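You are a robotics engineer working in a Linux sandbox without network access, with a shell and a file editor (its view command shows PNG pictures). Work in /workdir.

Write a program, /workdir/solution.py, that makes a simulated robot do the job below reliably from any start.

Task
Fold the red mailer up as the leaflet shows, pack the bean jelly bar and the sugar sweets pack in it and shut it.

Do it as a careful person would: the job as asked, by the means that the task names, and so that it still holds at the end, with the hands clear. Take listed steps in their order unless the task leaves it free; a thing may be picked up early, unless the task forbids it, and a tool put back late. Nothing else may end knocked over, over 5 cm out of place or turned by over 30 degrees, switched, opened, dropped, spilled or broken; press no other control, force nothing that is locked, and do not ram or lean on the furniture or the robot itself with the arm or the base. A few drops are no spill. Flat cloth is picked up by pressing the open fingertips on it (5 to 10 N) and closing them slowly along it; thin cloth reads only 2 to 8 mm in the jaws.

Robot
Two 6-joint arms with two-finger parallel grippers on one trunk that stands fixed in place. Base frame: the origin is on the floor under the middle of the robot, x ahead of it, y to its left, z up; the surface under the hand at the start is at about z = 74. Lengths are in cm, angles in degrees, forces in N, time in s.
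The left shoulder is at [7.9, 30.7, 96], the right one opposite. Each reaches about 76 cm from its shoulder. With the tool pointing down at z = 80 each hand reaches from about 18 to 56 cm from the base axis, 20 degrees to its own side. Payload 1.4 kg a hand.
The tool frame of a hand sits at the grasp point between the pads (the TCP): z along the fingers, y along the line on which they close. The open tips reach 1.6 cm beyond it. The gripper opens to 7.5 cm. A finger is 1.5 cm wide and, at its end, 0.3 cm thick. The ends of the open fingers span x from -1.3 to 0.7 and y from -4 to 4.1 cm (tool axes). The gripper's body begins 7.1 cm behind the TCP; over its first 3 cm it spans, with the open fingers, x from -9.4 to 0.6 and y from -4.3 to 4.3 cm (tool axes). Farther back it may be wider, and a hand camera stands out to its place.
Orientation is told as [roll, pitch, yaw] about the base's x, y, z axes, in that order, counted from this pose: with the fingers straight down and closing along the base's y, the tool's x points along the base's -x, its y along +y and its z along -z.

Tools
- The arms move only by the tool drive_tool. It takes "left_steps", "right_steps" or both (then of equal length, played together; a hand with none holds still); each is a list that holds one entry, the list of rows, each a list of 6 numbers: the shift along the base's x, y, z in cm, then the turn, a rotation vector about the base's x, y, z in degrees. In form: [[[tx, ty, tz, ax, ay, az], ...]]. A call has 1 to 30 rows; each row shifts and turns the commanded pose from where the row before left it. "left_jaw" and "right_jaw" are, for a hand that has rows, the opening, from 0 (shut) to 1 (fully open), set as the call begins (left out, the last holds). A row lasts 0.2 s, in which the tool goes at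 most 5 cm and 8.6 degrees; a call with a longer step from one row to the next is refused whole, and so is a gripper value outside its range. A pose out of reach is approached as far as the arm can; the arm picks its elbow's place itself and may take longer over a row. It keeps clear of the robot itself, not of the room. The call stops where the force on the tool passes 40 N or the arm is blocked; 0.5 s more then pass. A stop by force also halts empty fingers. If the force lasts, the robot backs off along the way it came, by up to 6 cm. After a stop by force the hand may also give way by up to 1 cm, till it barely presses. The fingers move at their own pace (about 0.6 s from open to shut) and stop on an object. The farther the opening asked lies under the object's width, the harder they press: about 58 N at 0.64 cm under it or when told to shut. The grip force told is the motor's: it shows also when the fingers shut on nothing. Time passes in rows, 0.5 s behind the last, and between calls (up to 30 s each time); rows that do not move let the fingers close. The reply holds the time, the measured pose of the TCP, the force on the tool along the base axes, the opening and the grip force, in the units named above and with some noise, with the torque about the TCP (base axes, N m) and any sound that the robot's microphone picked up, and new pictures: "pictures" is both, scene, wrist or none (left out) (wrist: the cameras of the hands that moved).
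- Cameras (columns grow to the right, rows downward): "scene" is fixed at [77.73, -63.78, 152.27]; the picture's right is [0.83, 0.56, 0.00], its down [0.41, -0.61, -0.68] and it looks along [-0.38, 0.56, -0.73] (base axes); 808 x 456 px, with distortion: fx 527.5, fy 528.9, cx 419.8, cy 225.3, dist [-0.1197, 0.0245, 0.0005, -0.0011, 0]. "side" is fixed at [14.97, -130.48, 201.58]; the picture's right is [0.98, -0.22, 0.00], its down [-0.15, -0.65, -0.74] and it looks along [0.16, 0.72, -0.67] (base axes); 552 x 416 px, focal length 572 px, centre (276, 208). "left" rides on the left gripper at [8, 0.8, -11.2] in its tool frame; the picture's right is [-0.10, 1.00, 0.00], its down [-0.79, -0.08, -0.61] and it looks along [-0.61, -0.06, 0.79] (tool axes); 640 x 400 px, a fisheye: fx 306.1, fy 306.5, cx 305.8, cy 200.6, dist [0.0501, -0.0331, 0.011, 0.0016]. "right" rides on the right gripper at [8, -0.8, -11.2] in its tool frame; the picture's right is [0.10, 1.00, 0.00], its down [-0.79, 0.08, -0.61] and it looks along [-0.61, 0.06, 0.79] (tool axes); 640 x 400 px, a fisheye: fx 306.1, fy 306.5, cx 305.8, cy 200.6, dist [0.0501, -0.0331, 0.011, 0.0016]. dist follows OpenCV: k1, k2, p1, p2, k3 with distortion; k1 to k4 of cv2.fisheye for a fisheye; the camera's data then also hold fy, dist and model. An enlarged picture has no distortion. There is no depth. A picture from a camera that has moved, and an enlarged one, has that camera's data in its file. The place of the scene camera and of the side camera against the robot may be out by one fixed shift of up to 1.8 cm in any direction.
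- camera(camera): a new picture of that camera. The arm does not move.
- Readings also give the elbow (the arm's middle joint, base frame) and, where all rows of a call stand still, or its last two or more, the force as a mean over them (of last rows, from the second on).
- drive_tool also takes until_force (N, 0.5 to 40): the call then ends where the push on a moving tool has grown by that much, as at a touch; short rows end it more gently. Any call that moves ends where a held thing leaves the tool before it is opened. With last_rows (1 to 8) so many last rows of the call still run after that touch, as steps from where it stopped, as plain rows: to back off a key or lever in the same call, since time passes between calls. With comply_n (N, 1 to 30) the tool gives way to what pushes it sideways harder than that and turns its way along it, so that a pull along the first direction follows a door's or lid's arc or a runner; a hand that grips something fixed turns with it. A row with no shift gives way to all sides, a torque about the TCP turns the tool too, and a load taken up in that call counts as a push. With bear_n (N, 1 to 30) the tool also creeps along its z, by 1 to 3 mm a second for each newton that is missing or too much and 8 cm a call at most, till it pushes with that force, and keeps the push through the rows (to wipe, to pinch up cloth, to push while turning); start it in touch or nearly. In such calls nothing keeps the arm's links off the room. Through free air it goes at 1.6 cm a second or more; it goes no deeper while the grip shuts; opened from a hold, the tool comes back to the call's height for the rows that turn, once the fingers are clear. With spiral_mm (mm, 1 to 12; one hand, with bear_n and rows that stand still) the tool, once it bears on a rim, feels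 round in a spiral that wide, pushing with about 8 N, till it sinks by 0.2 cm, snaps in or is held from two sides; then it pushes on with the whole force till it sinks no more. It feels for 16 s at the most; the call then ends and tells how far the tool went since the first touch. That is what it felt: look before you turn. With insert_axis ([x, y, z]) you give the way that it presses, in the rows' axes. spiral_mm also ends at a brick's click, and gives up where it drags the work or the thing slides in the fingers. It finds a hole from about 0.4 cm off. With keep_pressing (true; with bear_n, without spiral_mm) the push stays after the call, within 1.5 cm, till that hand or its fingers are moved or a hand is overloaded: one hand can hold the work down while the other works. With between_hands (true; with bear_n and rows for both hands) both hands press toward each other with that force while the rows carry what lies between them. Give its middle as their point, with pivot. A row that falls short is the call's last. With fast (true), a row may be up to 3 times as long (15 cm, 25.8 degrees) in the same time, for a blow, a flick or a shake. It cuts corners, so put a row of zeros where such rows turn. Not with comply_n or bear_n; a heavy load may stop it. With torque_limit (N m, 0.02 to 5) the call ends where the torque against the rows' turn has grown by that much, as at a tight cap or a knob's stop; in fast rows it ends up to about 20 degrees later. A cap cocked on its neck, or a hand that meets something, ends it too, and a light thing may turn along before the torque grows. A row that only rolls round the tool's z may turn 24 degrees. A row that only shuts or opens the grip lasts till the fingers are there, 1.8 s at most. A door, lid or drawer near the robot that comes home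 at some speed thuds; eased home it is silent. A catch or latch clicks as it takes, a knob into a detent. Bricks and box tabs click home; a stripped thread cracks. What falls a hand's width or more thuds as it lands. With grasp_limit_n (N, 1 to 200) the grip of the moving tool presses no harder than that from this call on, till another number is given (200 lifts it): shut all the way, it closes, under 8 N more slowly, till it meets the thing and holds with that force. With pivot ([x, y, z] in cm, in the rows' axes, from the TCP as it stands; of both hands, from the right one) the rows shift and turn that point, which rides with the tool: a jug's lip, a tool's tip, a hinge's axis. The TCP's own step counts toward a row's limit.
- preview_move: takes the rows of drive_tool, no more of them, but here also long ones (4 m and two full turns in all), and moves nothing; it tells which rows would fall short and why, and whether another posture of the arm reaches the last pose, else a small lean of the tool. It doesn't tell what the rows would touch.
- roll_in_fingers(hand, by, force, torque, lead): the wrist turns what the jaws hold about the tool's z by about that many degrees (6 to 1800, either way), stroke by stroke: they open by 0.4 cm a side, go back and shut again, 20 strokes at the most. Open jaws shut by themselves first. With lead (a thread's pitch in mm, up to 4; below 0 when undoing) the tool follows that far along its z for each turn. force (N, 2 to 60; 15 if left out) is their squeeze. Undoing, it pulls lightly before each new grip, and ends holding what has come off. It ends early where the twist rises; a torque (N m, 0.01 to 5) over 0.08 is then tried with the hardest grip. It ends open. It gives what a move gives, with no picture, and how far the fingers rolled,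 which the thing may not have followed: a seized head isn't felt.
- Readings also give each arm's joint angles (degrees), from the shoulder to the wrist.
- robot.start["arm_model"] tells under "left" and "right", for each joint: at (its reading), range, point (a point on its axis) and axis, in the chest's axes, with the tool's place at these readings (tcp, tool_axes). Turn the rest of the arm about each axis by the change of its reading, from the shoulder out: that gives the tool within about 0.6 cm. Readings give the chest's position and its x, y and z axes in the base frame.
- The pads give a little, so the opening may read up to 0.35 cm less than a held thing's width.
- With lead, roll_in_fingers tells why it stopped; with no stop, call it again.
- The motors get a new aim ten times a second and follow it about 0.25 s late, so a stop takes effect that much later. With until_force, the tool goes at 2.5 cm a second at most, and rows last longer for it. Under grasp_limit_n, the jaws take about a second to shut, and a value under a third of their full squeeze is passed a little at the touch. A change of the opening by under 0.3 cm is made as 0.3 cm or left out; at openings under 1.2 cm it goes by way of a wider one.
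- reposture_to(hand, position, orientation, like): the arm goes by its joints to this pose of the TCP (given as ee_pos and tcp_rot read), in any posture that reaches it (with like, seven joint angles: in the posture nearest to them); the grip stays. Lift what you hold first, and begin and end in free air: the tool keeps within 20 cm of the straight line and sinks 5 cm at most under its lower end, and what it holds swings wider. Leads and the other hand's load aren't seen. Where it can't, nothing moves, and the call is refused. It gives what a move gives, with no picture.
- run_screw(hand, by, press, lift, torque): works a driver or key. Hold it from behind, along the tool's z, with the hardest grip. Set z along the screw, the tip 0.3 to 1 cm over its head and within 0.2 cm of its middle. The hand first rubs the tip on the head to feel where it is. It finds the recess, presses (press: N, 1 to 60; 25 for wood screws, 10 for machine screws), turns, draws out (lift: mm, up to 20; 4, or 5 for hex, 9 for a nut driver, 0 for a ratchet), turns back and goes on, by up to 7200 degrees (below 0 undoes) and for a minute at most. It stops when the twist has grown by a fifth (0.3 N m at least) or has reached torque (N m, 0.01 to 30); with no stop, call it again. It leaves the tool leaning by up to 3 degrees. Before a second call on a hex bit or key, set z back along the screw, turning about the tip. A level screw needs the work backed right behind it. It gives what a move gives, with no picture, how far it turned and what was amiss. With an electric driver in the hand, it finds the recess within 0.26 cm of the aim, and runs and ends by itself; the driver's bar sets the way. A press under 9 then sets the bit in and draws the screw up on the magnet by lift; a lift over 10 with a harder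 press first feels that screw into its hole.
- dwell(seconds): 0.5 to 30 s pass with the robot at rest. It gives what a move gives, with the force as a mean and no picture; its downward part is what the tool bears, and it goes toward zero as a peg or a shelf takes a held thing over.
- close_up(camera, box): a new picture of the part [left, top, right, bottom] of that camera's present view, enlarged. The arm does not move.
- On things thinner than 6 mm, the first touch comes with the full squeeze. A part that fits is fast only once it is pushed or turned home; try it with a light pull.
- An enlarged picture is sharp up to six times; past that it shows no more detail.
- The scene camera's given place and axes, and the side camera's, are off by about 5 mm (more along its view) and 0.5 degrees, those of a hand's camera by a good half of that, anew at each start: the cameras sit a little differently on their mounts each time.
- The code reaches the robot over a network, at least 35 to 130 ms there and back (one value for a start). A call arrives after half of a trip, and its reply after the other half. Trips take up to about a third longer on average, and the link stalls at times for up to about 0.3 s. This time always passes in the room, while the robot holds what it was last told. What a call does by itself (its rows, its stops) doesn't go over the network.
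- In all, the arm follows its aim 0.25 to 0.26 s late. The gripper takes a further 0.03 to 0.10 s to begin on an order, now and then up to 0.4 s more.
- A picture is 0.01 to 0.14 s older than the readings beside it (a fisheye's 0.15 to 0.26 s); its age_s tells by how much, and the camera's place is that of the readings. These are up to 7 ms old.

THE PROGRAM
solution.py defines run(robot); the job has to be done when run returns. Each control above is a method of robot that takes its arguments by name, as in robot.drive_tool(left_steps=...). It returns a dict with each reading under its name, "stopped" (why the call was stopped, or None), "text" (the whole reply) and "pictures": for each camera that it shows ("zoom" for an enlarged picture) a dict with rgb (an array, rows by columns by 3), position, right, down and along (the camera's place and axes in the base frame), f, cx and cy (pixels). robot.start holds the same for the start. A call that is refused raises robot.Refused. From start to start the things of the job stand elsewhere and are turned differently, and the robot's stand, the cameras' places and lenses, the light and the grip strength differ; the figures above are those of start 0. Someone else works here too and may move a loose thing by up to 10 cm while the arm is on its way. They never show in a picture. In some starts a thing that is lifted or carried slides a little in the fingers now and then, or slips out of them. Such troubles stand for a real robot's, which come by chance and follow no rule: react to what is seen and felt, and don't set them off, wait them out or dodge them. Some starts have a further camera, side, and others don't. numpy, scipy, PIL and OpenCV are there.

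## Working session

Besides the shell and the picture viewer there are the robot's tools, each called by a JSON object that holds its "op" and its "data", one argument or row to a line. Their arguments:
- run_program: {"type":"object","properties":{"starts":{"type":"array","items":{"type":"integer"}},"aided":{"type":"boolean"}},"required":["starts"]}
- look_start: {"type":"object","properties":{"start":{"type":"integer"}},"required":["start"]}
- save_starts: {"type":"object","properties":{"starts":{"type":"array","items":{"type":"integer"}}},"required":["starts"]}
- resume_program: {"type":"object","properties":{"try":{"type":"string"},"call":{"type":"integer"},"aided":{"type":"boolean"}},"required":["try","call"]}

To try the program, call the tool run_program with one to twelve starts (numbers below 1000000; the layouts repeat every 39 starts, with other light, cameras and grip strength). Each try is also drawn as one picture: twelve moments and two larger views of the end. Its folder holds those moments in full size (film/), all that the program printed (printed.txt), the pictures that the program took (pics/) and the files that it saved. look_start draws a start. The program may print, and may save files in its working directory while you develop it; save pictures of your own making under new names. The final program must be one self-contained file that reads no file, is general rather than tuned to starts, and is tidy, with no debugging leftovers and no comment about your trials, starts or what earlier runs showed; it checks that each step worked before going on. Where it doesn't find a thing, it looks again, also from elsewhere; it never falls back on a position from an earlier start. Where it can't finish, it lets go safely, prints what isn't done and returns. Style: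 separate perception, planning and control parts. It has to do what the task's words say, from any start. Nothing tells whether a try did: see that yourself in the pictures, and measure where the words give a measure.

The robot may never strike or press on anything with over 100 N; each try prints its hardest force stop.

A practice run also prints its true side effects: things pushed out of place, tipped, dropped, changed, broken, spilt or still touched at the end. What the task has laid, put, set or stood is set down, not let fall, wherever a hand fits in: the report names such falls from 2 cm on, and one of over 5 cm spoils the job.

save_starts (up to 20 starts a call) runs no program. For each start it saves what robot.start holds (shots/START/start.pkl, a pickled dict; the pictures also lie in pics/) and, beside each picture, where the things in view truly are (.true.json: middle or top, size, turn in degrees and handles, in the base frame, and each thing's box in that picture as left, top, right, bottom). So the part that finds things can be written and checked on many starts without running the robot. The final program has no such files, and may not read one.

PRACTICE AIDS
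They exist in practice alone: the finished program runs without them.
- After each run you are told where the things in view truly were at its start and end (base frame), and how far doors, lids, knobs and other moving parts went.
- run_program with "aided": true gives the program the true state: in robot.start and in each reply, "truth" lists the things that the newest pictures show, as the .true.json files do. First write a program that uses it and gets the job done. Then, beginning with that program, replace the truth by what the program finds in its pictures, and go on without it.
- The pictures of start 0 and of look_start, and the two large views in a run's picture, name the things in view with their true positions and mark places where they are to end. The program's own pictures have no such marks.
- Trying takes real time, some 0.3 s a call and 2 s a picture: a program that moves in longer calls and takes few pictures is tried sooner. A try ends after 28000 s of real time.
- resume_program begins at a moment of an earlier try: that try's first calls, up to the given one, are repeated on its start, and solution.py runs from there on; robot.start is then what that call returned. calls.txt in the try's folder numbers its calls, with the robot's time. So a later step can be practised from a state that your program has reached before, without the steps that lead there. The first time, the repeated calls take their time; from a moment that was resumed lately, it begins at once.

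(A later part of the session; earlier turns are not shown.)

```bash
cd /workdir/dev; cat f_plan.py
```

```text
# ----------------------------------------------------------------------------
# Planning: goals and routes. They are written for the right hand in the
# mailer's frame and mirrored for the left one. Moments are in N cm.
# ----------------------------------------------------------------------------
WANTED_ROOM = 2.5
OPENING = 7.5
GRASP = vec(0.0, 0.0, 0.0)
BALL, BALL_RADIUS = vec(0.0, 0.0, 1.15), 0.45
NOTHING = (0.0, 0.0, 0.0)
FRONTWARD = (0.0, -1.0, 0.0)
CREASE_SET = (0.0, 20.0, 34.0, 100.0, 170.0), (0.0, 5.0, 14.0, 54.0, 90.0)
YIELD = {"front": 44.0, "back": 44.0, "lid": 40.0, "tuck": 38.0, "side": 22.0, "wing": 13.0, "ear": 12.0}
OTHER = {"left": "right", "right": "left"}
TAG = {"left": "L", "right": "R"}

TURNING_SPOT, PIVOT, TURNING_ROOM = vec(36.5, 0.0, TABLE + CARD), vec(0.0, 5.7, CARD), 63.5
BLANK_POSE = on_table(39.0, -7.0, 54.0)
LOWERING_POSE = on_table(34.0, -9.0, 35.0)
BENDING_POSE = on_table(36.0, 0.0, -55.0)
TRAY_POSE = on_table(40.0, 0.0, 0.0)
SHUTTING_POSE = on_table(39.0, -2.0, 30.0)


class Goal:
    """A true pose of the tool, and the force and moment that a point of the tool is to give there."""

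    def __init__(self, pose, force=NOTHING, point=TIP, moment=NOTHING):
        self.pose, self.point = pose, point
        self.force, self.moment = np.asarray(force, float), np.asarray(moment, float)

    def shifted(self, shift):
        return Goal(frame(None, shift) @ self.pose, point=self.point)

    def raised(self, height):
        return self.shifted(height * EZ)

    def drawn_back(self, distance):
        return self.shifted(-distance * self.pose[:3, 2])

    def giving(self, force=NOTHING, moment=NOTHING, point=None):
        return Goal(self.pose, force, self.point if point is None else point, moment)

    def from_behind(self, distance):
        return [self.drawn_back(distance), self]


class Stage:
    """The frame of the mailer or of one of its panels, with x towards one hand's own side."""

    def __init__(self, pose, side):
        self.sign = -MIRROR[side]
        self.axes, self.origin = pose[:3, :3] * [self.sign, 1.0, 1.0], pose[:3, 3]

    def goal(self, place, along, camera, point=TIP, force=NOTHING):
        """The goal that brings a point of the tool to a place, with its fingers and its camera in given directions."""
        R = tool_axes(self.axes @ along, self.axes @ camera)
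        point = point * [1.0, self.sign, 1.0]
        return Goal(frame(R, self.origin + self.axes @ place - R @ point), self.axes @ force, point)


def hovering(side, place, yaw, lean=0.0, towards=0.0):
    """The left hand at a place, turned, and with its fingers leaning towards a heading; mirrored for the right."""
    m = MIRROR[side]
    R = rotvec(lean * vec(sind(m * towards), -cosd(m * towards), 0.0)) @ rotvec(m * yaw * EZ) @ TOOL_DOWN
    return Goal(frame(R, vec(*place) * (1.0, m, 1.0)))


def parked(side):
    return hovering(side, (30.0, 32.0, 97.0), -50.0, 22.0, -60.0)


def tuning_views(side):
    return [hovering(side, *view) for view in (
        ((28, 14, 90), -30), ((35, 8, 87), -100, 20, -90), ((42, 10, 88), -75, 35, -10),
        ((38, 2, 86), 20, 30, -60), ((30, 5, 85), 30, 10, 60), ((30, 20, 86), -40, 25, -120))]


def lookouts(side):
    return [hovering(side, *view) for view in (
        ((46, 36, 100), 10, 25, 10), ((48, 22, 102), -10, 30, 0), ((33, 44, 98), 20), ((38, 16, 104), -20))]


class Room:
    """What one arm has to keep clear of: the table, the mailer, other things, the trunk and the other arm."""

    def __init__(self, estimate, side, gap, other, obstacles):
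        self.side, self.gap, self.other, self.obstacles = side, gap, other, obstacles
        self.estimate, self.frames = estimate, estimate.frames()

    def at(self, tool):
        balls = robot_balls(self.side, tool, self.gap)
        return min(card_gap(balls, self.frames, PANELS), trunk_gap(balls), ball_gap(balls, self.other) / 2,
                   np.min(balls[:, 2] - balls[:, 3]) - TABLE, self.estimate.joints_for(self.side, tool)[1] / 2 + 1.0,
                   *(box_gap(balls, low, high) for low, high in self.obstacles))

    def shortfall(self, poses, worst):
        """By how much a way along joint paths comes nearer to things than is wanted, or than its ends are."""
        q = [backward(self.side, pose)[0] for pose in poses]
        path = [forward(self.side, a + (b - a) * s)[0] for a, b in zip(q, q[1:])
                for s in np.linspace(0, 1, 3 + int(np.abs(b - a).max() / 5))]
        ends = [(self.at(pose), pose[:3, 3]) for pose in (poses[0], poses[-1])]
        short = 0.0
        for tool in path:
            wanted = min(WANTED_ROOM, *(room + 0.25 * np.linalg.norm(tool[:3, 3] - p) for room, p in ends))
            short = max(short, wanted - self.at(tool))
            if short >= worst:
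                break
        return short

    def way(self, start, goal):
        random = np.random.default_rng(0)
        best, least = [], self.shortfall([start, goal.pose], np.inf)
        for attempt in range(150):
            if least < 0.2 + 0.005 * attempt:
                break
            shares = [random.uniform(0.2, 0.8)] if attempt % 3 == 0 else random.uniform((0, 0.6), (0.4, 1))
            vias = []
            for share in shares:
                via = blend(blend(start, goal.pose, share), parked(self.side).pose, random.uniform(0, 1) ** 2)
                shift = random.normal((0.0, MIRROR[self.side], 1.5), 1.0) * (1.5 + attempt / 40)
                vias.append(frame(None, shift) @ via)
            short = self.shortfall([start, *vias, goal.pose], least)
            if short < least:
                best, least = vias, short
        return [Goal(via) for via in best] + [goal]


def slack_of(estimate, side, goals):
    """The degrees that the joints have to spare at some goals; less where the hand comes near the trunk."""
    return min(min(estimate.joints_for(side, goal.pose)[1], 4.0 * trunk_gap(robot_balls(side, goal.pose, OPENING)))
               for goal in goals)


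def pose_error(pose, target):
    """How far, and by how many degrees, a pose on the table is off a target."""
    return np.linalg.norm(pose[:2, 3] - target[:2, 3]), abs(wrap(heading(pose[:3, 0]) - heading(target[:3, 0])))


# -- the things to pack
def nearer_hand(pose):
    return "left" if pose[1, 3] > 0.0 else "right"


def in_the_way(item, pose, blank):
    """Whether an item lies where the blank is going to be drawn, turned and folded."""
    points = item.outline(pose)
    if np.min(np.hypot(points[:, 0] - 38.5, points[:, 1])) < 32.0:
        return True
    centres = drag_centres(blank)
    return any(np.min(beyond_panel(name, apply(inverse(blank), points - centre + centres[0]))) < 2.0
               for centre in centres for name in NAMES)


def spot_aside(item, side, blank):
    """A place for an item, lengthwise before a shoulder and clear of the blank."""
    spots = [flat_pose(x, y * MIRROR[side], TABLE, 180.0 * (side == "right"))
             for y in (39.0, 43.0, 47.0) for x in (44.0, 49.0, 39.0)]
    return next((spot for spot in spots if not in_the_way(item, spot, blank)), spots[-2])


def item_grip(pose, side, lean):
    return Stage(pose, side).goal((0.0, 0.0, 0.45), (-lean, 0.0, -1.0), EX)


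def best_grip(estimate, side, pose, most):
    """The item's pose, or its pose turned end for end, and the lean at which it is reached best; None if too far."""
    grips = [(turned, lean) for turned in (pose, nudged(pose, 0.0, 0.0, 180.0)) for lean in np.arange(0.0, most, 0.15)]
    slacks = [slack_of(estimate, side, item_grip(turned, side, lean).from_behind(5.0)) for turned, lean in grips]
    best = max(range(len(grips)), key=lambda k: min(slacks[k], 12.0) - grips[k][1])
    return grips[best] if slacks[best] > 5.0 else None


def rake_route(estimate, side, item, pose):
    """The open fingertips set down behind an item that is too far to grip, and draw it nearer."""
    centre, across = pose[:3, 3], pose[:3, 1]
    inward = across * np.sign(across @ (ARM_ROOT[side] - centre))
    routes = []
    for lean in (0.3, 0.5, 0.7, 0.9, 1.1):
        R = tool_axes(-lean * inward - EZ, inward)
        behind = centre - inward * (item.size[1] / 2 + 1.3 + 1.6 * lean) + 0.7 * EZ
        goal = Goal(frame(R, behind - R @ TIP))
        routes.append([goal.shifted(4.0 * EZ + 2.0 * inward), goal.raised(2.0), goal,
                       goal.shifted(10.0 * inward).giving(1.5 * inward), goal.shifted(9.0 * inward),
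                       goal.shifted(9.0 * inward + 5.0 * EZ)])
    return max(routes, key=lambda route: min(slack_of(estimate, side, route), 8.0))


def bed_in_tray(pose, item):
    """Where an item is laid. The bar goes under the upright lid, so its hand leans forward."""
    y, tilt = (3.8, 24.0) if item is BAR else (-2.4, -1.0)
    return pose @ frame(None, (0.0, y, CARD)) @ turn_about(vec(0.0, -item.size[1] / 2, 0.0), EX * tilt)


def packing_route(pose, side, item, lean):
    """Low beside the tray, up, over its side wall, and down to just above the item's bed."""
    goal, stage = item_grip(bed_in_tray(pose, item), side, lean), Stage(pose, side)
    shifts = (22.0, -4.0, 1.5), (21.0, -4.0, 7.8), (0.0, -4.0, 7.8), (0.0, -2.8 * (item is BAR), 7.2), (0.0, 0.0, 0.6)
    return [goal.shifted(stage.axes @ shift) for shift in shifts]


# -- the flat blank
def drag_centres(pose):
    """The way of the blank's pivot to the turning spot; it first comes nearer, away from what stands behind it."""
    start = apply(pose, PIVOT)
    nearer = start - EX * np.clip(apply(pose, OUTLINE)[:, 0].max() - TURNING_ROOM, 0.0, 20.0)
    return [*np.linspace(start, nearer, 3, endpoint=False), *np.linspace(nearer, TURNING_SPOT, 6)]


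def drag_stroke(pose):
    """Places of the blank's pivot and turns about it for the next stroke towards its working pose."""
    start, end = apply(pose, PIVOT), apply(BLANK_POSE, PIVOT)
    turn = wrap(heading(BLANK_POSE[:3, 0]) - heading(pose[:3, 0]))
    turn += np.clip(turn, -5.0, 5.0)
    shares = np.linspace(0.0, 1.0, 9)
    if abs(turn) > 25.0 and np.linalg.norm(start - TURNING_SPOT) > 3.0:
        return drag_centres(pose), 0.0 * shares
    if abs(turn) > 62.0:
        return list(np.linspace(start, TURNING_SPOT, 9)), np.sign(turn) * 60.0 * (shares - 0.5)
    return [start + (end - start) * max(2.0 * s - 1.0, 0.0) for s in shares], turn * (shares - 0.5)


def lined_up(pose):
    """Whether the blank lies at its working pose, where its side flap will rise clear of the robot's beam."""
    shift, turn = pose_error(pose, BLANK_POSE)
    corner = apply(panel_frames(pose, {"floor": 28.0})["innerL"], (-INNER_END, -6.05, 0.0))
    return shift < 2.5 and turn < 6.0 and corner[0] > BEAM[1][0] + 0.8


def drag_route(estimate, side, centres, turns):
    """Shut fingertips press on the blank, as far from its pivot as there is card, and take it along."""
    arms = [MIRROR[side] * (rotvec(EZ * turn) @ EY) for turn in turns]
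    radii = np.arange(19.0, 5.0, -1.0)
    flat = apply(inverse(estimate.pose), centres[0] + np.outer(radii, arms[0]))
    radius = radii[np.argmax(np.min([beyond_panel(name, flat) for name in NAMES], axis=0) < -1.3)]
    spots = [centre + radius * arm for centre, arm in zip(centres, arms)]
    pulls = [3.2 * unit(b - a) for a, b in zip(spots, spots[1:])]
    routes = []
    for lean in (0.3, 0.5, 0.7):
        goals = [Stage(flat_pose(*spot, -90.0), side).goal(NOTHING, (-lean, lean - 0.2, -1.0), (0.8, -0.6, 0.0))
                 for spot in spots]
        routes.append([goals[0], goals[0].giving(-5.0 * EZ)]
                      + [goal.giving(pull - 5.0 * EZ) for goal, pull in zip(goals, pulls[:1] + pulls)])
    return max(routes, key=lambda route: min(slack_of(estimate, side, route), 10.0))


# -- creases
def set_after(angle):
    """The angle that a crease springs back to from a bend."""
    return float(np.interp(angle, *CREASE_SET))


def strain(angle, rest):
    """The share of its yield moment that a crease gives at an angle."""
    bend = max(float(np.interp(rest, *CREASE_SET[::-1])), rest + 20.0)
    return float(np.clip((angle - rest) / (bend - rest), 0.0, 1.0))


def named(side, name):
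    """The true name of a panel that the right hand's plans name so."""
    return name[:-1] + {"L": "R", "R": "L"}[name[-1]] if side == "left" and name[-1] in "LR" else name


def own_frames(side, angles, **changes):
    """The panels in the mailer's frame as the right hand's plans see them."""
    return panel_frames(np.eye(4), {**{named(side, name): angle for name, angle in angles.items()}, **changes})


class Flap:
    """A flap that is taken up by its free edge with the outer pad of the open hand."""

    def __init__(self, stage, hinge, outward, length, strength, camera, gap):
        self.stage, self.hinge, self.outward, self.camera = stage, vec(*hinge), outward, camera
        self.length, self.load, self.gap = length, strength / length, gap

    def goal(self, angle, lean, depth=0.0, inward=0.0, upward=0.0, short=0.0):
        """The tip on the edge, or on the face at a depth from the edge."""
        along = -sind(lean) * self.outward - cosd(lean) * EZ
        place = self.hinge + (self.length - depth) * (cosd(angle) * self.outward + sind(angle) * EZ)
        pad = TIP + EY * self.gap / 2 * np.sign(np.cross(along, self.camera) @ self.outward)
        return self.stage.goal(place + short * self.outward, along, self.camera, pad,
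                               upward * EZ - inward * self.outward)

    def pushed(self, angle, lean, depth, across, along):
        """A goal with forces across the flap and along it towards its crease."""
        return self.goal(angle, lean, depth, along * cosd(angle) + across * sind(angle),
                         across * cosd(angle) - along * sind(angle))

    def catch(self, squeeze, lean):
        """Press on the table and slide against the flat edge."""
        return [self.goal(0, lean, 0, 0, -6, 1.2), self.goal(0, lean, 0, 2, -6), self.goal(0, lean, 0, squeeze + 1, -5)]

    def lift(self, squeeze, lean, top):
        """Take the edge up by friction, pushing along the card all the way."""
        return [self.pushed(a, lean, 0, 0.3 + self.load * strain(a, 0.0), squeeze * np.interp(a, (30, 60), (1.0, 0.5)))
                for a in np.linspace(0.0, top, 8)]

    def wedge(self):
        """The hand leans far out and brings its tip in under the raised edge, just above the table."""
        return [self.goal(0.0, 45.0, depth).raised(z) for depth, z in ((-2.0, 4.0), (-2.0, 0.65), (3.0, 0.65))]

    def leaned_on(self, angle, load=1.0):
        """The tip on the flap's face; past upright it pushes so that the card does not slide on the table."""
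        along = 2.5 * min(1.0, np.tan(np.radians(165.0 - max(angle, 120.0)))) * np.interp(angle, (90.0, 120.0), (0.0, 1.0))
        depth = np.interp(angle, (90.0, 140.0), (3.0, 2.2))
        return self.pushed(angle, np.interp(angle, (90.0, 120.0), (45.0, 42.0)), depth, 2.6 * load, along * load)


class Push:
    """The shut fingertips take a flap round its crease, pressing on a spot of its outer face."""

    def __init__(self, hinge, spot, strength, keys, touched=None):
        """Keys are rows of (angle, lean in x, lean in y, bearing of the hand's camera)."""
        self.hinge, self.spot, self.keys, self.touched = hinge, vec(*spot, 0.0), np.array(keys), touched or hinge
        panel = PANELS[hinge]
        self.force = strength / np.linalg.norm(np.cross(self.spot - panel.point, panel.axis))

    def goal(self, pose, side, angles, angle, load=0.0):
        flap = own_frames(side, angles, **{self.hinge: angle})[self.touched]
        x, y, bearing = (np.interp(angle, self.keys[:, 0], self.keys[:, k]) for k in (1, 2, 3))
        along = vec(x, y, -1.0)
        overhang = np.tan(np.arcsin(np.clip(-unit(along) @ flap[:3, 2], 0.0, 0.7)))
        place = apply(flap, self.spot - (BALL_RADIUS + 2.3 * overhang) * EZ)
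        return Stage(pose, side).goal(place, along, (sind(bearing), -cosd(bearing), 0.0), BALL,
                                      load * self.force * flap[:3, 2])


# -- holds that keep the mailer in place
def hold_on_back_wall(pose, side):
    return Stage(pose, side).goal((4.0, 12.0, CARD), (-0.8, -0.68, -1.0), (1.0, -0.14, 0.0))


def hold_on_floor(pose, side):
    return Stage(pose, side).goal((4.15, -0.8, CARD), (-0.15, 0.42, -1.0), (-0.36, -0.93, 0.0))


def hold_on_lid(pose, side, angles, **changes):
    """The grip on the tuck flap from the side, with the jaws upright however far the lid leans back."""
    place = apply(own_frames(side, angles, **changes)["tuck"], (5.0, TUCK_END - 2.2, CARD / 2))
    return Stage(pose, side).goal(place, (-1.7, -0.03, -1.0), EX, GRASP)


def hold_behind(pose, side):
    """The fingertips on the table as a stop behind the back wall."""
    return Stage(pose, side).goal((3.0, HALF_DEPTH + 0.8, 0.0), (-0.8, -0.35, -1.0), EX)


# -- front wall, back wall and ears
EAR_PUSH = {
    "front": Push("front_earR", (14.9, -9.8), YIELD["ear"],
                  [(-15, -0.1, 0.35, -62), (70, -0.7, 0.31, -48), (156, -1.04, -0.05, -55)]),
    "back": Push("back_earR", (14.9, 9.8), YIELD["ear"],
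                 [(-15, -0.9, -0.07, -33), (70, -1.0, 0.1, -62), (156, -1.0, 0.65, -80)])}
WALL_PUSH = {
    "front": Push("front", (9.0, -11.6), 16.0, [(40, -0.5, 0.35, 90), (100, -0.5, 0.2, 90)]),
    "back": Push("back", (12.7, 16.6), 14.0, [(48, -1.5, 0.25, -75), (75, -0.9, 0.05, -45)], "wingR")}


def floor_flap(pose, side, front=0.0):
    """The floor and the front wall as one flap."""
    length = np.hypot(2 * HALF_DEPTH + WALL * cosd(front), WALL * sind(front))
    return Flap(Stage(pose, side), (2.6, HALF_DEPTH, 0.0), -EY, length, YIELD["back"], -EX, OPENING)


def front_grip(pose, side, floor, front, load=0.0):
    """The grip on the front wall. Under load it bears the back crease on the table while the front one bends."""
    wall = panel_frames(pose, {"floor": floor, "front": front})["front"]
    goal = Stage(wall, side).goal((3.2, -10.9, CARD / 2), EY, EX, GRASP)
    foot = apply(inverse(goal.pose) @ pose, PANELS["back"].point)
    return goal.giving(-load * YIELD["front"] / (2 * HALF_DEPTH * cosd(min(floor, 60.0))) * EZ, point=foot)


def within_reach(floor, front):
    """Angles that put the grip on the front wall at the same place, with the hand no steeper than the arm allows."""
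    excess = max(floor + front - 80.0, 0.0) * (floor > 20.0)
    return floor + 0.32 * excess, front - 1.32 * excess


def lowering_route(pose, side, floor, front):
    """The raised floor is brought down by its front wall, which stays upright, so that the lid comes up."""
    lifted, lowered = frame(None, 0.4 * EZ) @ pose, frame(None, 0.4 * EZ) @ LOWERING_POSE
    route = [front_grip(blend(lifted, lowered, s), side, *within_reach(floor + (52.0 - floor) * s, front))
             for s in (0.0, 0.25, 0.5, 0.75, 1.0)]
    return route + [front_grip(LOWERING_POSE, side, 52.0 * (1.0 - s), max(10.0 + 80.0 * s, front), 1.0)
                    for s in (0.1, 0.25, 0.5, 0.75, 1.0)]


def sliding_route(start, end, side, front, load):
    return [front_grip(blend(start, end, s), side, 0.0, front, load) for s in (0.25, 0.5, 0.75, 1.0)]


# -- side walls
def side_flap(pose, side):
    return Flap(Stage(pose, side), (HALF_WIDTH, -1.0, 0.0), EX, INNER_END - HALF_WIDTH, YIELD["side"], FRONTWARD, 3.6)


def curling_route(pose, side):
    """From the lifted edge the pad bends the inner wall up a little more, then lets it down."""
    pad = TIP - EY * side_flap(pose, side).gap / 2
    return [Stage(pose, side).goal((x, -1.0, z), (-sind(lean), 0.0, -cosd(lean)), FRONTWARD, pad, force)
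            for x, z, lean, force in ((22.0, 5.2, 18.0, (-5.5, 0.0, -2.5)), (20.8, 5.8, 24.0, (-4.5, 0.0, -3.0)),
                                      (23.0, 4.5, 30.0, NOTHING), (25.3, 2.5, 35.0, NOTHING))]


def under_side(pose, side, x, z, force=NOTHING):
    """The outer fingertip at a place under the side flap, the hand leaning far out."""
    return Stage(pose, side).goal((x, -1.0, z), (-1.15, 0.15, -1.0), FRONTWARD, TIP - EY * OPENING / 2, force)


def raise_side(pose, side, outer, rim, load):
    flap = panel_frames(np.eye(4), {"outerR": outer, "rimR": rim + 8.0 * load})
    x, _, z = apply(flap["innerR"], (INNER_X + 1.4, 0.0, 0.0))
    return under_side(pose, side, x, z, 2.8 * load * flap["outerR"][:3, 2])


def roll_over(pose, side, outer, rim, inner, reach, lean, force=NOTHING, gap=OPENING):
    """The inner fingertip turns the inner wall over while the other finger comes to back the outer wall."""
    frames = panel_frames(np.eye(4), {"outerR": outer, "rimR": rim, "innerR": inner})
    spot = apply(frames["innerR"], (INNER_X + reach, -1.0, 0.0))
    thickness = np.interp(outer + rim + inner, (150.0, 200.0), (0.3, 0.0))
    corner = 0.5 * np.interp(outer + rim + inner, (100.0, 150.0, 210.0, 260.0), (0.0, 1.0, 1.0, 0.0))
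    point = TIP + vec(corner, gap / 2 + thickness, 0.0)
    return Stage(pose, side).goal(spot, (-sind(lean), 0.55, -cosd(lean)), FRONTWARD, point, force)


def rolling_routes(pose, side, outer, rim, inner):
    """The goals that push a raised side upright, and the goals, with their gaps, that bend it over the ears."""
    if rim + inner > 85.0:
        return ([behind_side(pose, side, a, 55.0, OPENING, push)
                 for a, push in ((outer - 12.0, 0.0), (max(outer, 70.0), 2.5), (89.0, 4.5))],
                [(behind_side(pose, side, 90.0, lean, gap, 4.5), gap) for lean, gap in ((35.0, 5.2), (12.0, 3.6))])
    up = [roll_over(pose, side, a, rim + b, inner + b / 3, 4.3, lean, (-push, 0.0, 0.0)) for a, b, lean, push in (
        (outer - 7.0, 0, 45, 0.0), (max(outer, 60.0), 4, 45, 1.0), (75, 6, 45, 1.2), (85, 8, 40, 1.2))]
    return up, [(roll_over(pose, side, a, max(b, rim + 8.0), max(c, inner + 3.0), reach, lean, (-x, 0.0, -z), gap), gap)
                for a, b, c, reach, lean, x, z, gap in (
                    (87, 0, 0, 3.5, 30, 2.0, 0.8, OPENING), (90, 45, 11, 3.4, 15, 2.8, 3.2, OPENING),
                    (90, 68, 13, 3.2, 5, 2.0, 4.3, OPENING), (90, 85, 15, 3.0, 0, 1.2, 5.0, 5.7),
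                    (90, 90, 28, 2.8, 0, 0.7, 5.5, 3.8))]


def behind_side(pose, side, outer, lean, gap, push):
    """The outer fingertip on the outer wall of a side that is doubled already, with the inner one above it."""
    wall = panel_frames(np.eye(4), {"outerR": outer})["outerR"]
    return Stage(pose, side).goal(apply(wall, (HALF_WIDTH + 4.3, -0.6, 0.0)), (-sind(lean), 0.55, -cosd(lean)),
                                  FRONTWARD, TIP - EY * gap / 2, push * wall[:3, 2])


def straddle(pose, side, z, gap=0.9, down=0.0):
    """The fingers on both sides of a side wall, the outer one along its face, with their tips at a height."""
    place = (HALF_WIDTH + CARD / 2 - gap / 2, -0.8, z)
    return Stage(pose, side).goal(place, (0.0, 0.45, -1.0), FRONTWARD, TIP + 0.5 * EX, -down * EZ)


# -- the lid
WING_PUSH = Push("wingR", (13.7, 19.6), YIELD["wing"],
                 [(-15, -2.0, -0.05, -47), (80, -1.5, 0.3, -27), (168, -0.3, 1.67, -41)])
TUCK_PUSH = Push("tuck", (1.0, TUCK_Y + 3.5), YIELD["tuck"], [(30, -0.25, 0.4, 35), (108, -0.37, 1.2, 70)])
PINCH = 4.7


def tuck_grip(pose, side, angles, load=0.0, **changes):
    """The grip on the tuck flap. Under load it bends the flap's crease and bears down through the lid."""
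    tuck = panel_frames(pose, {**angles, **changes})["tuck"]
    goal = Stage(tuck, side).goal((3.0, TUCK_END - 2.0, CARD / 2), (-0.95, -1.0, 0.0), EX, GRASP)
    crease = apply(inverse(goal.pose) @ tuck, (0.0, TUCK_Y, CARD / 2))
    return goal.giving(pose[:3, :3] @ vec(0.0, 1.2, -4.0) * load, 30.0 * load * pose[:3, 0], crease)


def tuck_force(flap, tuck, reach, tuck_moment, lid_moment):
    """The force on a spot of the tuck flap that loads its crease and the lid's as told."""
    across, lid = tuck_moment / reach, TUCK_Y - LID_Y
    along = (lid_moment - across * (reach + lid * cosd(tuck))) / (lid * sind(tuck))
    return across * flap[:3, 2] + along * flap[:3, 1]


def on_tuck_face(pose, side, angles, lid, tuck, lid_load):
    """The shut fingertips on the tuck flap draw the lid down."""
    flap = panel_frames(pose, {**angles, "lid": lid, "tuck": tuck})["tuck"]
    force = tuck_force(flap, tuck, 3.5, YIELD["tuck"] * strain(tuck, angles["tuck"]), lid_load * YIELD["lid"])
    return TUCK_PUSH.goal(pose, side, {**angles, "lid": lid}, tuck).giving(force)


def on_tuck_edge(pose, side, angles, lid, tuck, load):
    """The flank of the shut fingers on the tuck flap's edge bends it and leaves the lid as it is."""
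    flap = own_frames(side, angles, lid=lid, tuck=tuck)["tuck"]
    return Stage(pose, side).goal(apply(flap, (-2.0, TUCK_END, 0.0)), (-0.25, -0.05, -1.0), EX, vec(0.0, -0.55, 0.1),
                                  tuck_force(flap, tuck, TUCK_END - TUCK_Y, 26.0 * load, 0.0))


def pinch_tuck(pose, side, angles, lid, tuck, load):
    """The lower fingertip holds the tuck flap in, with the upper one over the lid."""
    flap, lean = own_frames(side, angles, lid=lid, tuck=tuck)["tuck"], max(lid, 56.0) - 31.0
    force = tuck_force(flap, tuck, 4.0, 26.0 * load, max(lid - angles["lid"], 0.0))
    return Stage(pose, side).goal(apply(flap, (-2.0, TUCK_Y + 4.0, 0.0)), (-0.08, sind(lean), -cosd(lean)), EX,
                                  TIP + EY * PINCH / 2, force)


def on_lid(pose, side, angles, lid, y, down):
    """The upper fingertip presses the lid home while the lower one swings out over the front wall."""
    lean = np.interp(lid, (70.0, 80.0, 90.0), (39.0, 16.0, 4.0))
    return Stage(pose, side).goal(apply(own_frames(side, angles, lid=lid)["lid"], (-2.0, y, 0.0)),
                                  (-0.08, sind(lean), -cosd(lean)), EX, TIP - EY * PINCH / 2,
                                  (0.0, 1.5 * (lid < 80), -down))
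```

```bash
cd /workdir/dev; cat g_hands.py h_eyes.py z_hook.py mk.sh v.sh
```

```text
# ----------------------------------------------------------------------------
# Control: moves to true poses, with a lead for the force to push with and for the joints' friction
# ----------------------------------------------------------------------------
JOINT_FRICTION = vec(0.2, 0.65, 0.3, 0.35, 0.35, 0.3)
JOINT_LIMITS = JOINT_RANGE[:, 0] + (2, 2, FOREARM_BEND + 8, 3, 3, 2), JOINT_RANGE[:, 1] - (2, 2, 2, 3, 3, 2)
SAG = 0.7


class Mishap(Exception):
    """A move went wrong; its step may be tried again."""


class GiveUp(Exception):
    """A step cannot be done."""


def row_between(a, b):
    return np.r_[b[:3, 3] - a[:3, 3], turn_of(b[:3, :3] @ a[:3, :3].T)]


class Hands:
    def __init__(self, robot, estimate):
        self.robot, self.estimate, self.reply = robot, estimate, robot.start
        self.sent, self.rest, self.lead, self.slip = {}, {}, {}, {}
        self.clicks, self.gripping = 0, set()
        for side in SIDES:
            self.anchor(side)

    def anchor(self, side, sag=0.0):
        self.sent[side] = frame(None, -sag * EZ) @ read_pose(self.reply, side)
        self.rest[side] = backward(side, self.sent[side])[0]
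        self.lead[side], self.slip[side] = np.zeros(6), np.zeros(6)

    def trim(self, side):
        """In free air: book a hand's standing error, so that the following moves make up for it."""
        error = row_between(forward(side, np.clip(self.rest[side], *JOINT_LIMITS))[0], read_pose(self.reply, side))
        if np.linalg.norm(error[:3]) > 0.55 or np.linalg.norm(error[3:]) > 1.5:
            sent = self.sent[side]
            self.sent[side] = frame(rotvec(error[3:]) @ sent[:3, :3], sent[:3, 3] + error[:3])
            self.wait([side])

    def joints(self, side):
        return backward(side, read_pose(self.reply, side))[0]

    def pose(self, side):
        return self.estimate.tool(side, self.joints(side))

    def aim(self, side):
        return self.estimate.tool(side, self.rest[side])

    def gap(self, side):
        return self.reply[side + "_finger_gap"]

    def balls(self, side):
        return robot_balls(side, self.pose(side), self.gap(side))

    def move(self, routes, step=1.0, jaws=None, by_joints=False, hold=0, **options):
        """Move each hand through its goals, all in step, by so many cm a row."""
        routes = {side: route if isinstance(route, list) else [route] for side, route in routes.items()}
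        states = {side: [(self.rest[side], self.lead[side], self.slip[side])] for side in routes}
        for leg in zip(*routes.values()):
            ways = {side: self.way(side, states[side][-1], goal, by_joints) for side, goal in zip(routes, leg)}
            count = max(self.rows_needed(side, way, step) for side, way in ways.items())
            for side, way in ways.items():
                for k in range(count):
                    q, lead = way((k + 1) / count)
                    before, _, slip = states[side][-1]
                    states[side].append((q, lead, np.clip(slip + 2.0 * (q - before), -JOINT_FRICTION, JOINT_FRICTION)))
        self.send({side: rows[1:] + rows[-1:] * hold for side, rows in states.items()}, jaws or {}, options)

    def way(self, side, state, goal, by_joints):
        q0, lead0, _ = state
        q1 = self.estimate.joints_for(side, goal.pose)[0]
        lead1 = joint_lead(side, q1, goal.force, goal.point, goal.moment)
        start = self.estimate.tool(side, q0)

        def at(s):
            q = q0 + (q1 - q0) * s if by_joints else self.estimate.joints_for(side, blend(start, goal.pose, s))[0]
            return q, lead0 + (lead1 - lead0) * s
        return at

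    @staticmethod
    def rows_needed(side, way, step):
        poses = [forward(side, sum(way(s)))[0] for s in np.linspace(0, 1, 7)]
        rows = np.array([row_between(a, b) for a, b in zip(poses, poses[1:])])
        turn = min(6.5, 4.0 * step)
        need = max(np.linalg.norm(rows[:, :3], axis=1).max() / step, np.linalg.norm(rows[:, 3:], axis=1).max() / turn)
        return max(1, int(np.ceil(6 * need - 0.01)))

    def send(self, states, jaws, options):
        poses = {side: [forward(side, np.clip(sum(state), *JOINT_LIMITS))[0] for state in rows]
                 for side, rows in states.items()}
        total = len(next(iter(states.values())))
        for begin in range(0, total, 30):
            end = min(begin + 30, total)
            call = dict(options)
            for side in states:
                chain = [self.sent[side]] + poses[side][begin:end]
                call[side + "_steps"] = [[row_between(a, b).tolist() for a, b in zip(chain, chain[1:])]]
                if side in jaws:
                    call[side + "_jaw"] = float(np.clip(jaws[side] / OPENING, 0.0, 1.0))
                self.sent[side] = chain[-1]
                self.rest[side], self.lead[side], self.slip[side] = states[side][end - 1]
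            self.reply = self.robot.drive_tool(**call)
            self.clicks += "click" in self.reply["text"]
            self.heed(set(states))

    def heed(self, moved):
        """Answer a stop or a shortfall of the last call. A card that slips off fingers that only guide it is no harm."""
        stopped = self.reply["stopped"]
        shortfalls = re.findall(r"short by ([\d.]+) cm and ([\d.]+) degrees", self.reply["text"])
        if stopped:
            harmless = "left the tool" in stopped and not moved & self.gripping
            for side in sorted(SIDES, key=moved.__contains__):
                self.take_up(side, harmless if side in moved else np.any(self.lead[side]))
            if not harmless:
                raise Mishap(stopped)
        elif any(float(shift) > 1.0 or float(turn) > 5.0 for shift, turn in shortfalls):
            for side in moved:
                self.anchor(side, SAG)
            raise Mishap("out of reach")

    def take_up(self, side, going_on):
        """A stop takes aim and lead off both hands; give them back to a hand that is to go on."""
        rest, lead, slip = self.rest[side], self.lead[side], self.slip[side]
        self.anchor(side, SAG)
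        if going_on:
            start = self.rest[side]
            shares = np.linspace(0.0, 1.0, 6 + int(np.abs(rest + lead - start).sum() / 4.0))[1:]
            self.send({side: [(start + (rest - start) * s, lead * s, slip * s) for s in shares]}, {}, {})

    def give(self, side, point):
        """How far a point of the tool moves for a newton of lead along each axis."""
        q = self.joints(side)
        here = apply(forward(side, q)[0], point)
        return np.column_stack([apply(forward(side, q + joint_lead(side, q, axis, point))[0], point) - here
                                for axis in np.eye(3)])

    def miss(self, side, goal):
        return apply(goal.pose, goal.point) - apply(self.pose(side), goal.point)

    def behind(self, side, goal):
        """The newtons that a push lacks, told by how far its point trails the goal."""
        way = unit(goal.force)
        return float(way @ self.miss(side, goal) / (way @ self.give(side, goal.point) @ way))

    def push(self, side, route, spare):
        """Push through goals one at a time, mending the planned force by up to some newtons as the card answers."""
        extra = 0.0
        for goal in route:
            extra = float(np.clip(extra, -np.linalg.norm(goal.force), spare))
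            self.move({side: goal.giving(goal.force + extra * unit(goal.force))})
            extra += 0.6 * self.behind(side, goal)

    def steer(self, side, route, spare):
        """Go through goals one at a time, mending the planned force in any direction to keep the point on them."""
        extra = np.zeros(3)
        for goal in route:
            extra = unit(extra) * min(np.linalg.norm(extra), spare)
            self.move({side: goal.giving(goal.force + extra)}, 0.8, hold=1)
            extra = extra + 0.6 * np.linalg.solve(self.give(side, goal.point), self.miss(side, goal))

    def travel(self, side, goal, gap=None, obstacles=()):
        """Go through free air to a goal, round whatever is in the way."""
        gap = self.gap(side) if gap is None else gap
        room = Room(self.estimate, side, max(gap, self.gap(side)), self.balls(OTHER[side]), obstacles)
        self.move({side: room.way(self.aim(side), goal)}, 4.0, {side: gap}, by_joints=True, hold=2)
        self.trim(side)

    def carry(self, side, goal):
        """Go in a straight line, turning the way that the joints allow."""
        start, end = self.rest[side], self.estimate.joints_for(side, goal.pose)[0]
        route = [Goal(frame(self.estimate.tool(side, start + (end - start) * s)[:3, :3],
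                            blend(self.aim(side), goal.pose, s)[:3, 3])) for s in (0.25, 0.5, 0.75)]
        self.move({side: route + [goal]}, 2.5, hold=1)

    def wait(self, sides, rows=2, jaws=None, **options):
        states = {side: [(self.rest[side], self.lead[side], self.slip[side])] * rows for side in sides}
        self.send(states, jaws or {}, options)

    def dwell(self, seconds):
        for begun in range(0, seconds, 30):
            self.reply = self.robot.dwell(seconds=min(30, seconds - begun))

    def grip(self, side, force, rows=3):
        self.wait([side], rows, {side: 0.0}, grasp_limit_n=force)
        self.gripping.add(side)

    def open(self, side, gap):
        self.gripping.discard(side)
        self.wait([side], 3, {side: gap}, grasp_limit_n=200)

    def ease(self, side):
        """Take the lead off a hand and return where it stands."""
        here = Goal(self.pose(side))
        self.move({side: here})
        return here

    def settle(self, *sides, tries=2):
        """Take out what friction or a load has left of the way."""
        for _ in range(tries):
            off = [side for side in sides
                   if np.linalg.norm(apply(self.pose(side), TIP) - apply(self.aim(side), TIP)) > 0.15]
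            if not off:
                return
            for side in off:
                self.slip[side] = self.slip[side] + np.clip(self.rest[side] - self.joints(side), -1.0, 1.0)
            self.wait(off)


# ----------------------------------------------------------------------------
# Looking: takes the pictures and keeps the estimate and the items' places up to date
# ----------------------------------------------------------------------------
class Eyes:
    def __init__(self, robot, hands, estimate):
        self.robot, self.hands, self.estimate = robot, hands, estimate
        self.fixed = {name: Picture(data) for name, data in robot.start["pictures"].items() if name not in SIDES}
        self.places, self.locked = {}, {"floor"}

    def view(self, camera):
        return View(camera, self.robot.camera(camera=camera)["pictures"][camera], self.hands.reply)

    def enlarged(self, camera):
        """The part of a fixed camera's view that the mailer is in."""
        picture = self.fixed[camera]
        points = placed(self.estimate.frames(), RING_PANEL, RING_POINT)[0]
        pixels = picture.project(np.vstack([points + 6.0 * way for way in (EX, EY, EZ, -EX, -EY)]))
        size = vec(picture.width, picture.height)
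        span = size * min(1.0, np.max(np.ptp(pixels, axis=0) / size))
        low = np.clip((pixels.min(0) + pixels.max(0) - span) / 2, 0.0, size - span)
        reply = self.robot.close_up(camera=camera, box=[int(value) for value in (*low, *(low + span))])
        return View(camera, reply["pictures"]["zoom"], self.hands.reply)

    def update(self, views, silhouettes, starts):
        """Fit the estimate from the best of some steps, or leave it as it is if the result does not match."""
        estimate = self.estimate
        before = estimate.pose, estimate.angles, estimate.tune, estimate.cov
        (step, _), start = max(((silhouettes.climb(start, estimate.doubts()), start) for start in starts),
                               key=lambda climb: climb[0][1])
        estimate.pose, estimate.angles = estimate.moved(start)
        if estimate.fit(views, step - start) > 0.35 and Silhouettes(estimate, views).misfit() < 0.25:
            return True
        estimate.pose, estimate.angles, estimate.tune, estimate.cov = before
        return False

    def look(self, *sides, **rival):
        """See how the mailer stands. Rival angles are tried as well as the expected ones."""
        views = [self.enlarged(camera) for camera in self.fixed] + [self.view(side) for side in sides]
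        loose = [name not in self.locked for name in NAMES] & (self.estimate.doubts()[3:] < 2.0)
        self.estimate.loosen(np.r_[0.6, 0.6, 2.0, 1.5 * loose])
        change = np.r_[0.0, 0.0, 0.0, [rival.get(name, angle) - angle for name, angle in self.estimate.angles.items()]]
        starts = [0.0 * change] + [change] * bool(rival)
        if not self.update(views, Silhouettes(self.estimate, views), starts):
            self.search(((12.0, 12.0), 45.0), ((20.0, 32.0), 180.0))

    def search(self, *ranges):
        """Seek the mailer with all cameras, within ever wider ranges of shift and turn."""
        views = [self.view(camera) for camera in (*self.fixed, *SIDES)]
        self.estimate.expect_at(self.estimate.pose, 2.0, 8.0)
        silhouettes = Silhouettes(self.estimate, views)
        if not any(self.update(views, silhouettes, [silhouettes.search(*span)]) for span in ranges):
            raise Mishap("the mailer is not seen")

    def tune(self, side):
        """Learn an arm's errors from its camera's view of the resting blank."""
        self.estimate.fit([self.view(side)], 0.0 * GRAIN, 9)

    def find(self, item, cameras, centre=(48.0, 0.0), reach=54.0, like_enough=0.66):
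        """The item's pose as the first of some cameras that sees it tells, or None."""
        for camera in cameras:
            likeness, pose = find_item(item, self.estimate, self.view(camera), centre, reach)
            if likeness > like_enough:
                self.places[item] = pose
                return pose
        return None


# dev-only hooks
import pickle, os, sys, time, traceback
LOG = open('log.txt', 'a')
OPT = dict(override=True, resume=None, until=None, keep=True)
def log(*a):
    def f(x):
        if isinstance(x, np.ndarray): return np.round(x, 1).tolist()
        if isinstance(x, (float, np.floating)): return round(float(x), 2)
        if isinstance(x, dict): return ' '.join(f'{k}={f(v)}' for k, v in x.items())
        if isinstance(x, (list, tuple)): return [f(v) for v in x]
        return x
    print(*[f(x) for x in a], file=LOG, flush=True)
TRUE_NAMES = {'inner wall': 'inner', 'front ear': 'front_ear', 'back ear': 'back_ear', 'wall top': 'rim', 'outer wall': 'outer', 'front wall': 'front', 'back wall': 'back', 'lid': 'lid', 'lid wing': 'wing', 'tuck flap': 'tuck'}
def short(n):
    w = n.split()[2:]; tag = {'left': 'L', 'right': 'R'}.get(w[0], '')
    return TRUE_NAMES[' '.join(w[1:] if tag else w)] + tag
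def caller(depth=2, n=3):
    f = sys._getframe(depth); w = []
    while f:
        if f.f_code.co_name not in ('<lambda>', 'persist', 'call', 'send', 'move', 'wrapped', 'hooked_look', '<dictcomp>', '<listcomp>') and isinstance(f.f_locals.get('self'), Crew): w.append(f'{f.f_code.co_name}:{f.f_lineno}')
        f = f.f_back
    return '<'.join(w[:n])
class Spy:
    def __init__(self, robot):
        self.r = robot; self.start = robot.start; self.Refused = robot.Refused; self.n = 0; self.T = {}; self.fresh = {}; self.last = robot.start; self.note(robot.start); self.calls = open('where.txt', 'a')
    def note(self, r):
        for t in r.get('truth', []) or []:
            if r.get('pictures') or t['name'] not in self.T: self.T[t['name']] = t; self.fresh[t['name']] = self.n
    def __getattr__(self, name):
        def call(**kw):
            r = getattr(self.r, name)(**kw); self.n += 1; self.note(r)
            if 'left_ee_pos' in r: self.last = r
            L = self.last; m = [s for s in SIDES if s + '_steps' in kw]
            print(self.n, round(L['t'], 1), name, kw.get('camera', ''), caller(), *[f"{s[0]}{len(kw[s + '_steps'][0])} p{np.round(L[s + '_ee_pos'], 1).tolist()} F{np.round(L[s + '_ft_force']).astype(int).tolist()} g{L[s + '_finger_gap']}" for s in m], file=self.calls, flush=True)
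            for line in r.get('text', '').split('\n'):
                if line.strip() and not line.startswith(('t:', 'left_', 'right_', 'chest', 'truth', 'stops so far')) and name not in ('camera', 'close_up', 'preview_move') and 'joints allow' not in line: log(f'  [{self.n}] !', line[:200], caller(n=2))
            return r
        return call
    def since(self, n): return {k: t for k, t in self.T.items() if self.fresh[k] > n}
PIVOT_Y = {'back_ear': 9.86, 'front_ear': -9.86, 'wing': 19.35}
def true_state(T, est):
    """true pose (or None), angles seen, and the floor's roll, in the estimate's terms"""
    raw = {short(n): t['now'] for n, t in T.items() if 'now' in t and n.startswith('red mailer')}
    A = {**est.angles, 'back': est.angles['back'] + est.angles['floor'], **raw, 'floor': 0.0}
    F = panel_frames(np.eye(4), A); P, Q = [], []
    for n, t in T.items():
        if 'now' in t and n.startswith('red mailer'):
            p = PANELS[short(n)]
            if all(k in raw or k == 'floor' for k in lineage(p.name)[:-1]) and (p.parent in (None, 'floor') or len(raw) < 8):
                c = p.point + EY * PIVOT_Y.get(p.name[:-1], 0)
                for d in (-5, 5): P.append(apply(F[p.name], c + d * p.axis)); Q.append(vec(*t['pivot']) + d * vec(*t['axis']))
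    if len(P) < 4: return None, {k: v for k, v in raw.items() if k != 'back'}, 0.0
    P, Q = np.array(P), np.array(Q); R = Rotation.align_vectors(Q - Q.mean(0), P - P.mean(0))[0].as_matrix()
    M = frame(R, Q.mean(0) - R @ P.mean(0)); yaw = heading(R[:, 0]); L = rotvec(-EZ * yaw) @ R
    raw['floor'] = float(np.degrees(np.arctan2(-L[2, 1], L[1, 1])))
    if 'back' in raw: raw['back'] -= raw['floor']
    crease = apply(M, PANELS['back'].point); o = crease - rotvec(EZ * yaw) @ PANELS['back'].point
    return flat_pose(o[0], o[1], TABLE, yaw), raw, (float(np.degrees(np.arcsin(R[2, 0]))), o[2] - TABLE)
def where(P): return np.array([P[0, 3], P[1, 3], wrap(heading(P[:3, 0]) + 90)])
_View = View.__init__
def _view_init(self, camera, data, reply):
    _View(self, camera, data, reply); self.raw = (camera, data, reply)
View.__init__ = _view_init
def packed_view(v):
    c, d, r = v.raw
    return c, {**d, 'rgb': cv2.imencode('.png', np.ascontiguousarray(d['rgb']), [cv2.IMWRITE_PNG_COMPRESSION, 1])[1]}, {a: b for a, b in r.items() if a not in ('pictures', 'text', 'truth')}
def snapshot(est): return dict(tune=est.tune.copy(), pose=est.pose.copy(), angles=dict(est.angles), cov=est.cov.copy(), filled=est.filled)
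STAT = {}
_fit, _misfit = Estimate.fit, Silhouettes.misfit
def _hfit(self, *a, **k):
    STAT['match'] = r = _fit(self, *a, **k); return r
def _hmis(self):
    STAT['mis'] = r = _misfit(self); return r
Estimate.fit, Silhouettes.misfit = _hfit, _hmis
def hook_eyes(name):
    inner = getattr(Eyes, name)
    def hooked_look(self, *a, **k):
        R, est = self.robot, self.estimate
        if getattr(self, 'inside', 0):
            log('    (lost)', STAT); return inner(self, *a, **k)
        n0, prior, t0 = R.n, snapshot(est), time.process_time(); self.got = []; self.inside = 1; STAT.clear()
        try: return inner(self, *a, **k)
        finally:
            self.inside = 0; cpu = time.process_time() - t0; T = R.since(n0)
            P, A, roll = true_state(T, est); told = self.__dict__.setdefault('told', {})
            if OPT['keep']: pickle.dump(dict(kind=name, args=a, kw=k, prior=prior, post=snapshot(est), locked=set(self.locked), views=[packed_view(v) for v in self.got], truth=T, at=caller(1)), open(f'L{R.n:04d}.pkl', 'wb'))
            off = where(est.pose) - where(P) if P is not None else np.zeros(3); off[2] = wrap(off[2])
            shown = {}
            for key, v in est.angles.items():
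                if key in A and abs(v - A[key]) > 3.0: shown[key] = f'{v:.0f}(T{A[key]:.0f})'; told[key] = v
                elif abs(v - told.get(key, 0)) > 3.0: shown[key] = f'{v:.0f}' + '?' * (key not in A and bool(T)); told[key] = v
            bad = np.linalg.norm(off[:2]) > 2.0 or abs(off[2]) > 5 or any(abs(est.angles[key] - v) > 14 for key, v in A.items())
            if name != 'tune' or bad or a[0] == 'right' and getattr(self, 'tn', 0) % 6 == 0:
                log(f"[{R.n}] {R.last['t']:.0f}s {caller(1, 2)}", where(est.pose), 'off', off if P is not None else '-', shown, f"m{STAT.get('match', 0):.2f}/{STAT.get('mis', 0):.2f} {cpu:.0f}s", *(['roll', roll] if P is not None and (abs(roll[0]) > 2 or abs(roll[1]) > .5) else []), 'BAD' * int(bad))
            if name == 'tune' and a[0] == 'right': self.tn = getattr(self, 'tn', 0) + 1
            if bad and OPT['override'] and name != 'tune':
                est.tune, est.cov = prior['tune'], prior['cov']; est.expect(2.0, **A)
                if P is not None: est.expect_at(P, .6, 1.5)
    setattr(Eyes, name, hooked_look)
for _n in ('look', 'search', 'tune'): hook_eyes(_n)
for _n in ('view', 'enlarged'):
    def _wrap(inner):
        def wrapped(self, *a, **k):
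            v = inner(self, *a, **k); self.__dict__.setdefault('got', []).append(v); del self.got[:-8]; return v
        return wrapped
    setattr(Eyes, _n, _wrap(getattr(Eyes, _n)))
_find_item = find_item
def find_item(item, estimate, view, centre, reach, level=TABLE):
    likeness, pose = _find_item(item, estimate, view, centre, reach); t = SPY.T.get(item.name)
    if OPT['keep']: pickle.dump(dict(item=item.name, prior=snapshot(estimate), views=[packed_view(view)], centre=centre, reach=reach, level=level, truth=t), open(f'I{SPY.n:04d}.pkl', 'wb'))
    log(f'  [{SPY.n}] {item.name[:4]} {view.camera} {likeness:.2f}', np.array([*pose[:2, 3], heading(pose[:3, 0])]), *(['true', t['centre'], t['yaw'], t['tilt'], 'old' * (SPY.fresh[item.name] < SPY.n)] if t else []))
    return likeness, pose
_mishap = Mishap.__init__
def _hmishap(self, *a):
    _mishap(self, *a); log(f'  [{SPY.n}] MISHAP', *a, caller(1))
Mishap.__init__ = _hmishap
def save_job(job, tag):
    H, E = job.hands, job.eyes
    pickle.dump(dict(est=snapshot(job.estimate), hands={k: v for k, v in H.__dict__.items() if k not in ('robot', 'estimate', 'reply')}, n=SPY.n, T=SPY.T, fresh=SPY.fresh, last={a: b for a, b in H.reply.items() if a not in ('pictures', 'truth')},
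                     fixed={c: {**p.__dict__, 'rgb': None} for c, p in E.fixed.items()}, places={i.name: p for i, p in E.places.items()}, locked=E.locked, eyes={k: v for k, v in E.__dict__.items() if k not in ('robot', 'estimate', 'hands', 'fixed', 'places', 'got')},
                     job={k: v for k, v in job.__dict__.items() if k not in ('estimate', 'hands', 'eyes', 'holding')}, holding=job.holding and (job.holding[0], job.holding[1].__name__), tag=tag), open(f'S{SPY.n:04d}.pkl', 'wb'))
def load_job(job, path):
    S = pickle.load(open(path, 'rb')); job.estimate.__dict__.update(S['est']); job.hands.__dict__.update(S['hands']); job.hands.reply = SPY.last = S['last']
    SPY.n, SPY.T, SPY.fresh = S['n'], S['T'], S['fresh']; job.__dict__.update(S['job']); job.eyes.__dict__.update(S['eyes'])
    job.holding = S['holding'] and (S['holding'][0], globals()[S['holding'][1]])
    job.eyes.fixed = {}
    for c, d in S['fixed'].items(): p = Picture.__new__(Picture); p.__dict__.update(d); job.eyes.fixed[c] = p
    job.eyes.places = {i: S['places'][i.name] for i in (BAR, PACK) if i.name in S['places']}
_persist = Crew.persist
class Enough(BaseException): pass
def _hpersist(self, what, act, done, *a, **k):
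    if OPT['resume']:
        if not what.startswith(OPT['resume'][1]): return
        load_job(self, OPT['resume'][0]); OPT['resume'] = None; RESUMED.append(1)
    if OPT['until'] and what.startswith(OPT['until']): save_job(self, what); log(f'== [{SPY.n}] until', what); raise Enough
    def logged(count):
        save_job(self, what); log(f'== [{SPY.n}] {what} #{count}'); act(count)
    return _persist(self, what, logged, done, *a, **k)
Crew.persist = _hpersist
RESUMED = []
for _n in ('survey', 'locate', 'free_hands', 'park', 'line_up'):
    def _skip(inner):
        def wrapped(self, *a, **k):
            if not OPT['resume']: return inner(self, *a, **k)
        return wrapped
    setattr(Job, _n, _skip(getattr(Job, _n)))
_run = run
def run(robot):
    global SPY
    SPY = Spy(robot); t0 = time.time()
    if OPT['resume']: SPY.start = {**robot.start, 'pictures': robot.start.get('pictures') or {}}
    try: _run(SPY)
    except Enough: pass
    except Exception: log(traceback.format_exc()); print('CRASH')
    log('END', SPY.n, 'calls', SPY.last['t'], 's; real', round(time.time() - t0), 'cpu', round(time.process_time()))
def peek(job, tag, side=None, goal=None, cams=('scene', 'side', 'right', 'left'), box=None):
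    n0 = SPY.n
    for c in cams:
        if c in job.eyes.fixed: job.eyes.enlarged(c)
        elif c in SIDES: job.eyes.view(c)
    P, A, roll = true_state(SPY.since(n0), job.estimate); told = job.__dict__.setdefault('peeked', {})
    ch = {k: round(v) for k, v in A.items() if abs(v - told.get(k, 0)) > 1.5}; told.update({k: A[k] for k in ch}); M = job.pose[:3, :3]
    log(f'[{SPY.n}] {tag}', where(P) if P is not None else '-', ch, *(['miss', job.hands.miss(side, goal) @ M, 'F', vec(*SPY.last[side + '_ft_force']) @ M, 'plan', goal.force @ M] if side else []))
OPT['peek'] = (); OPT['cams'] = ('scene', 'side')
_move = Hands.move
def _hmove(self, routes, *a, **k):
    _move(self, routes, *a, **k); f = sys._getframe(1)
    while f and not isinstance(f.f_locals.get('self'), Crew): f = f.f_back
    if f and f.f_code.co_name in OPT['peek']:
        side = list(routes)[-1]; r = routes[side]; goal = r[-1] if isinstance(r, list) else r; job = f.f_locals['self']
        tip = apply(inverse(job.pose) @ self.pose(side), goal.point)
        peek(job, f'{f.f_code.co_name}:{f.f_lineno} g{self.gap(side)} at{np.round(tip, 1).tolist()}', side, goal, [side if c == 'own' else c for c in OPT['cams']])
Hands.move = _hmove
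#!/bin/bash
# mk.sh [final | "python lines"]
cd /workdir/dev; F="a_base.py b_kin.py c_model.py d_shape.py e_track.py f_plan.py g_hands.py h_eyes.py i_job.py"
if [ "$1" = final ]; then cat $F > ../solution.py; else cat $F z_hook.py > ../solution.py; echo "$1" >> ../solution.py; fi
python3 -m py_compile ../solution.py
#!/bin/bash
# v.sh run from to : compact log
sed -n "/$2/,/$3/p" /workdir/runs/$1/log.txt | sed -E 's/roll_side:/r/g; s/come_to:[0-9]*<//; s/<logged:[0-9]*//; s/ plan \[.*//; s/ \[3[0-9.]*, [-0-9.]*, [-0-9.]*\]//; s/, /,/g; s/_ear/E/g; s/front/f/g; s/back/b/g; s/outer/o/g; s/inner/i/g; s/ off \[-?0\.[0-5],-?0\.[0-5],-?[01]\.[0-9]\]//; s/ m0\.[6-9][0-9]\/0\.[01][0-9] [0-9]s//; s/ [0-9]+s / /' | cut -c1-${4:-170}
```

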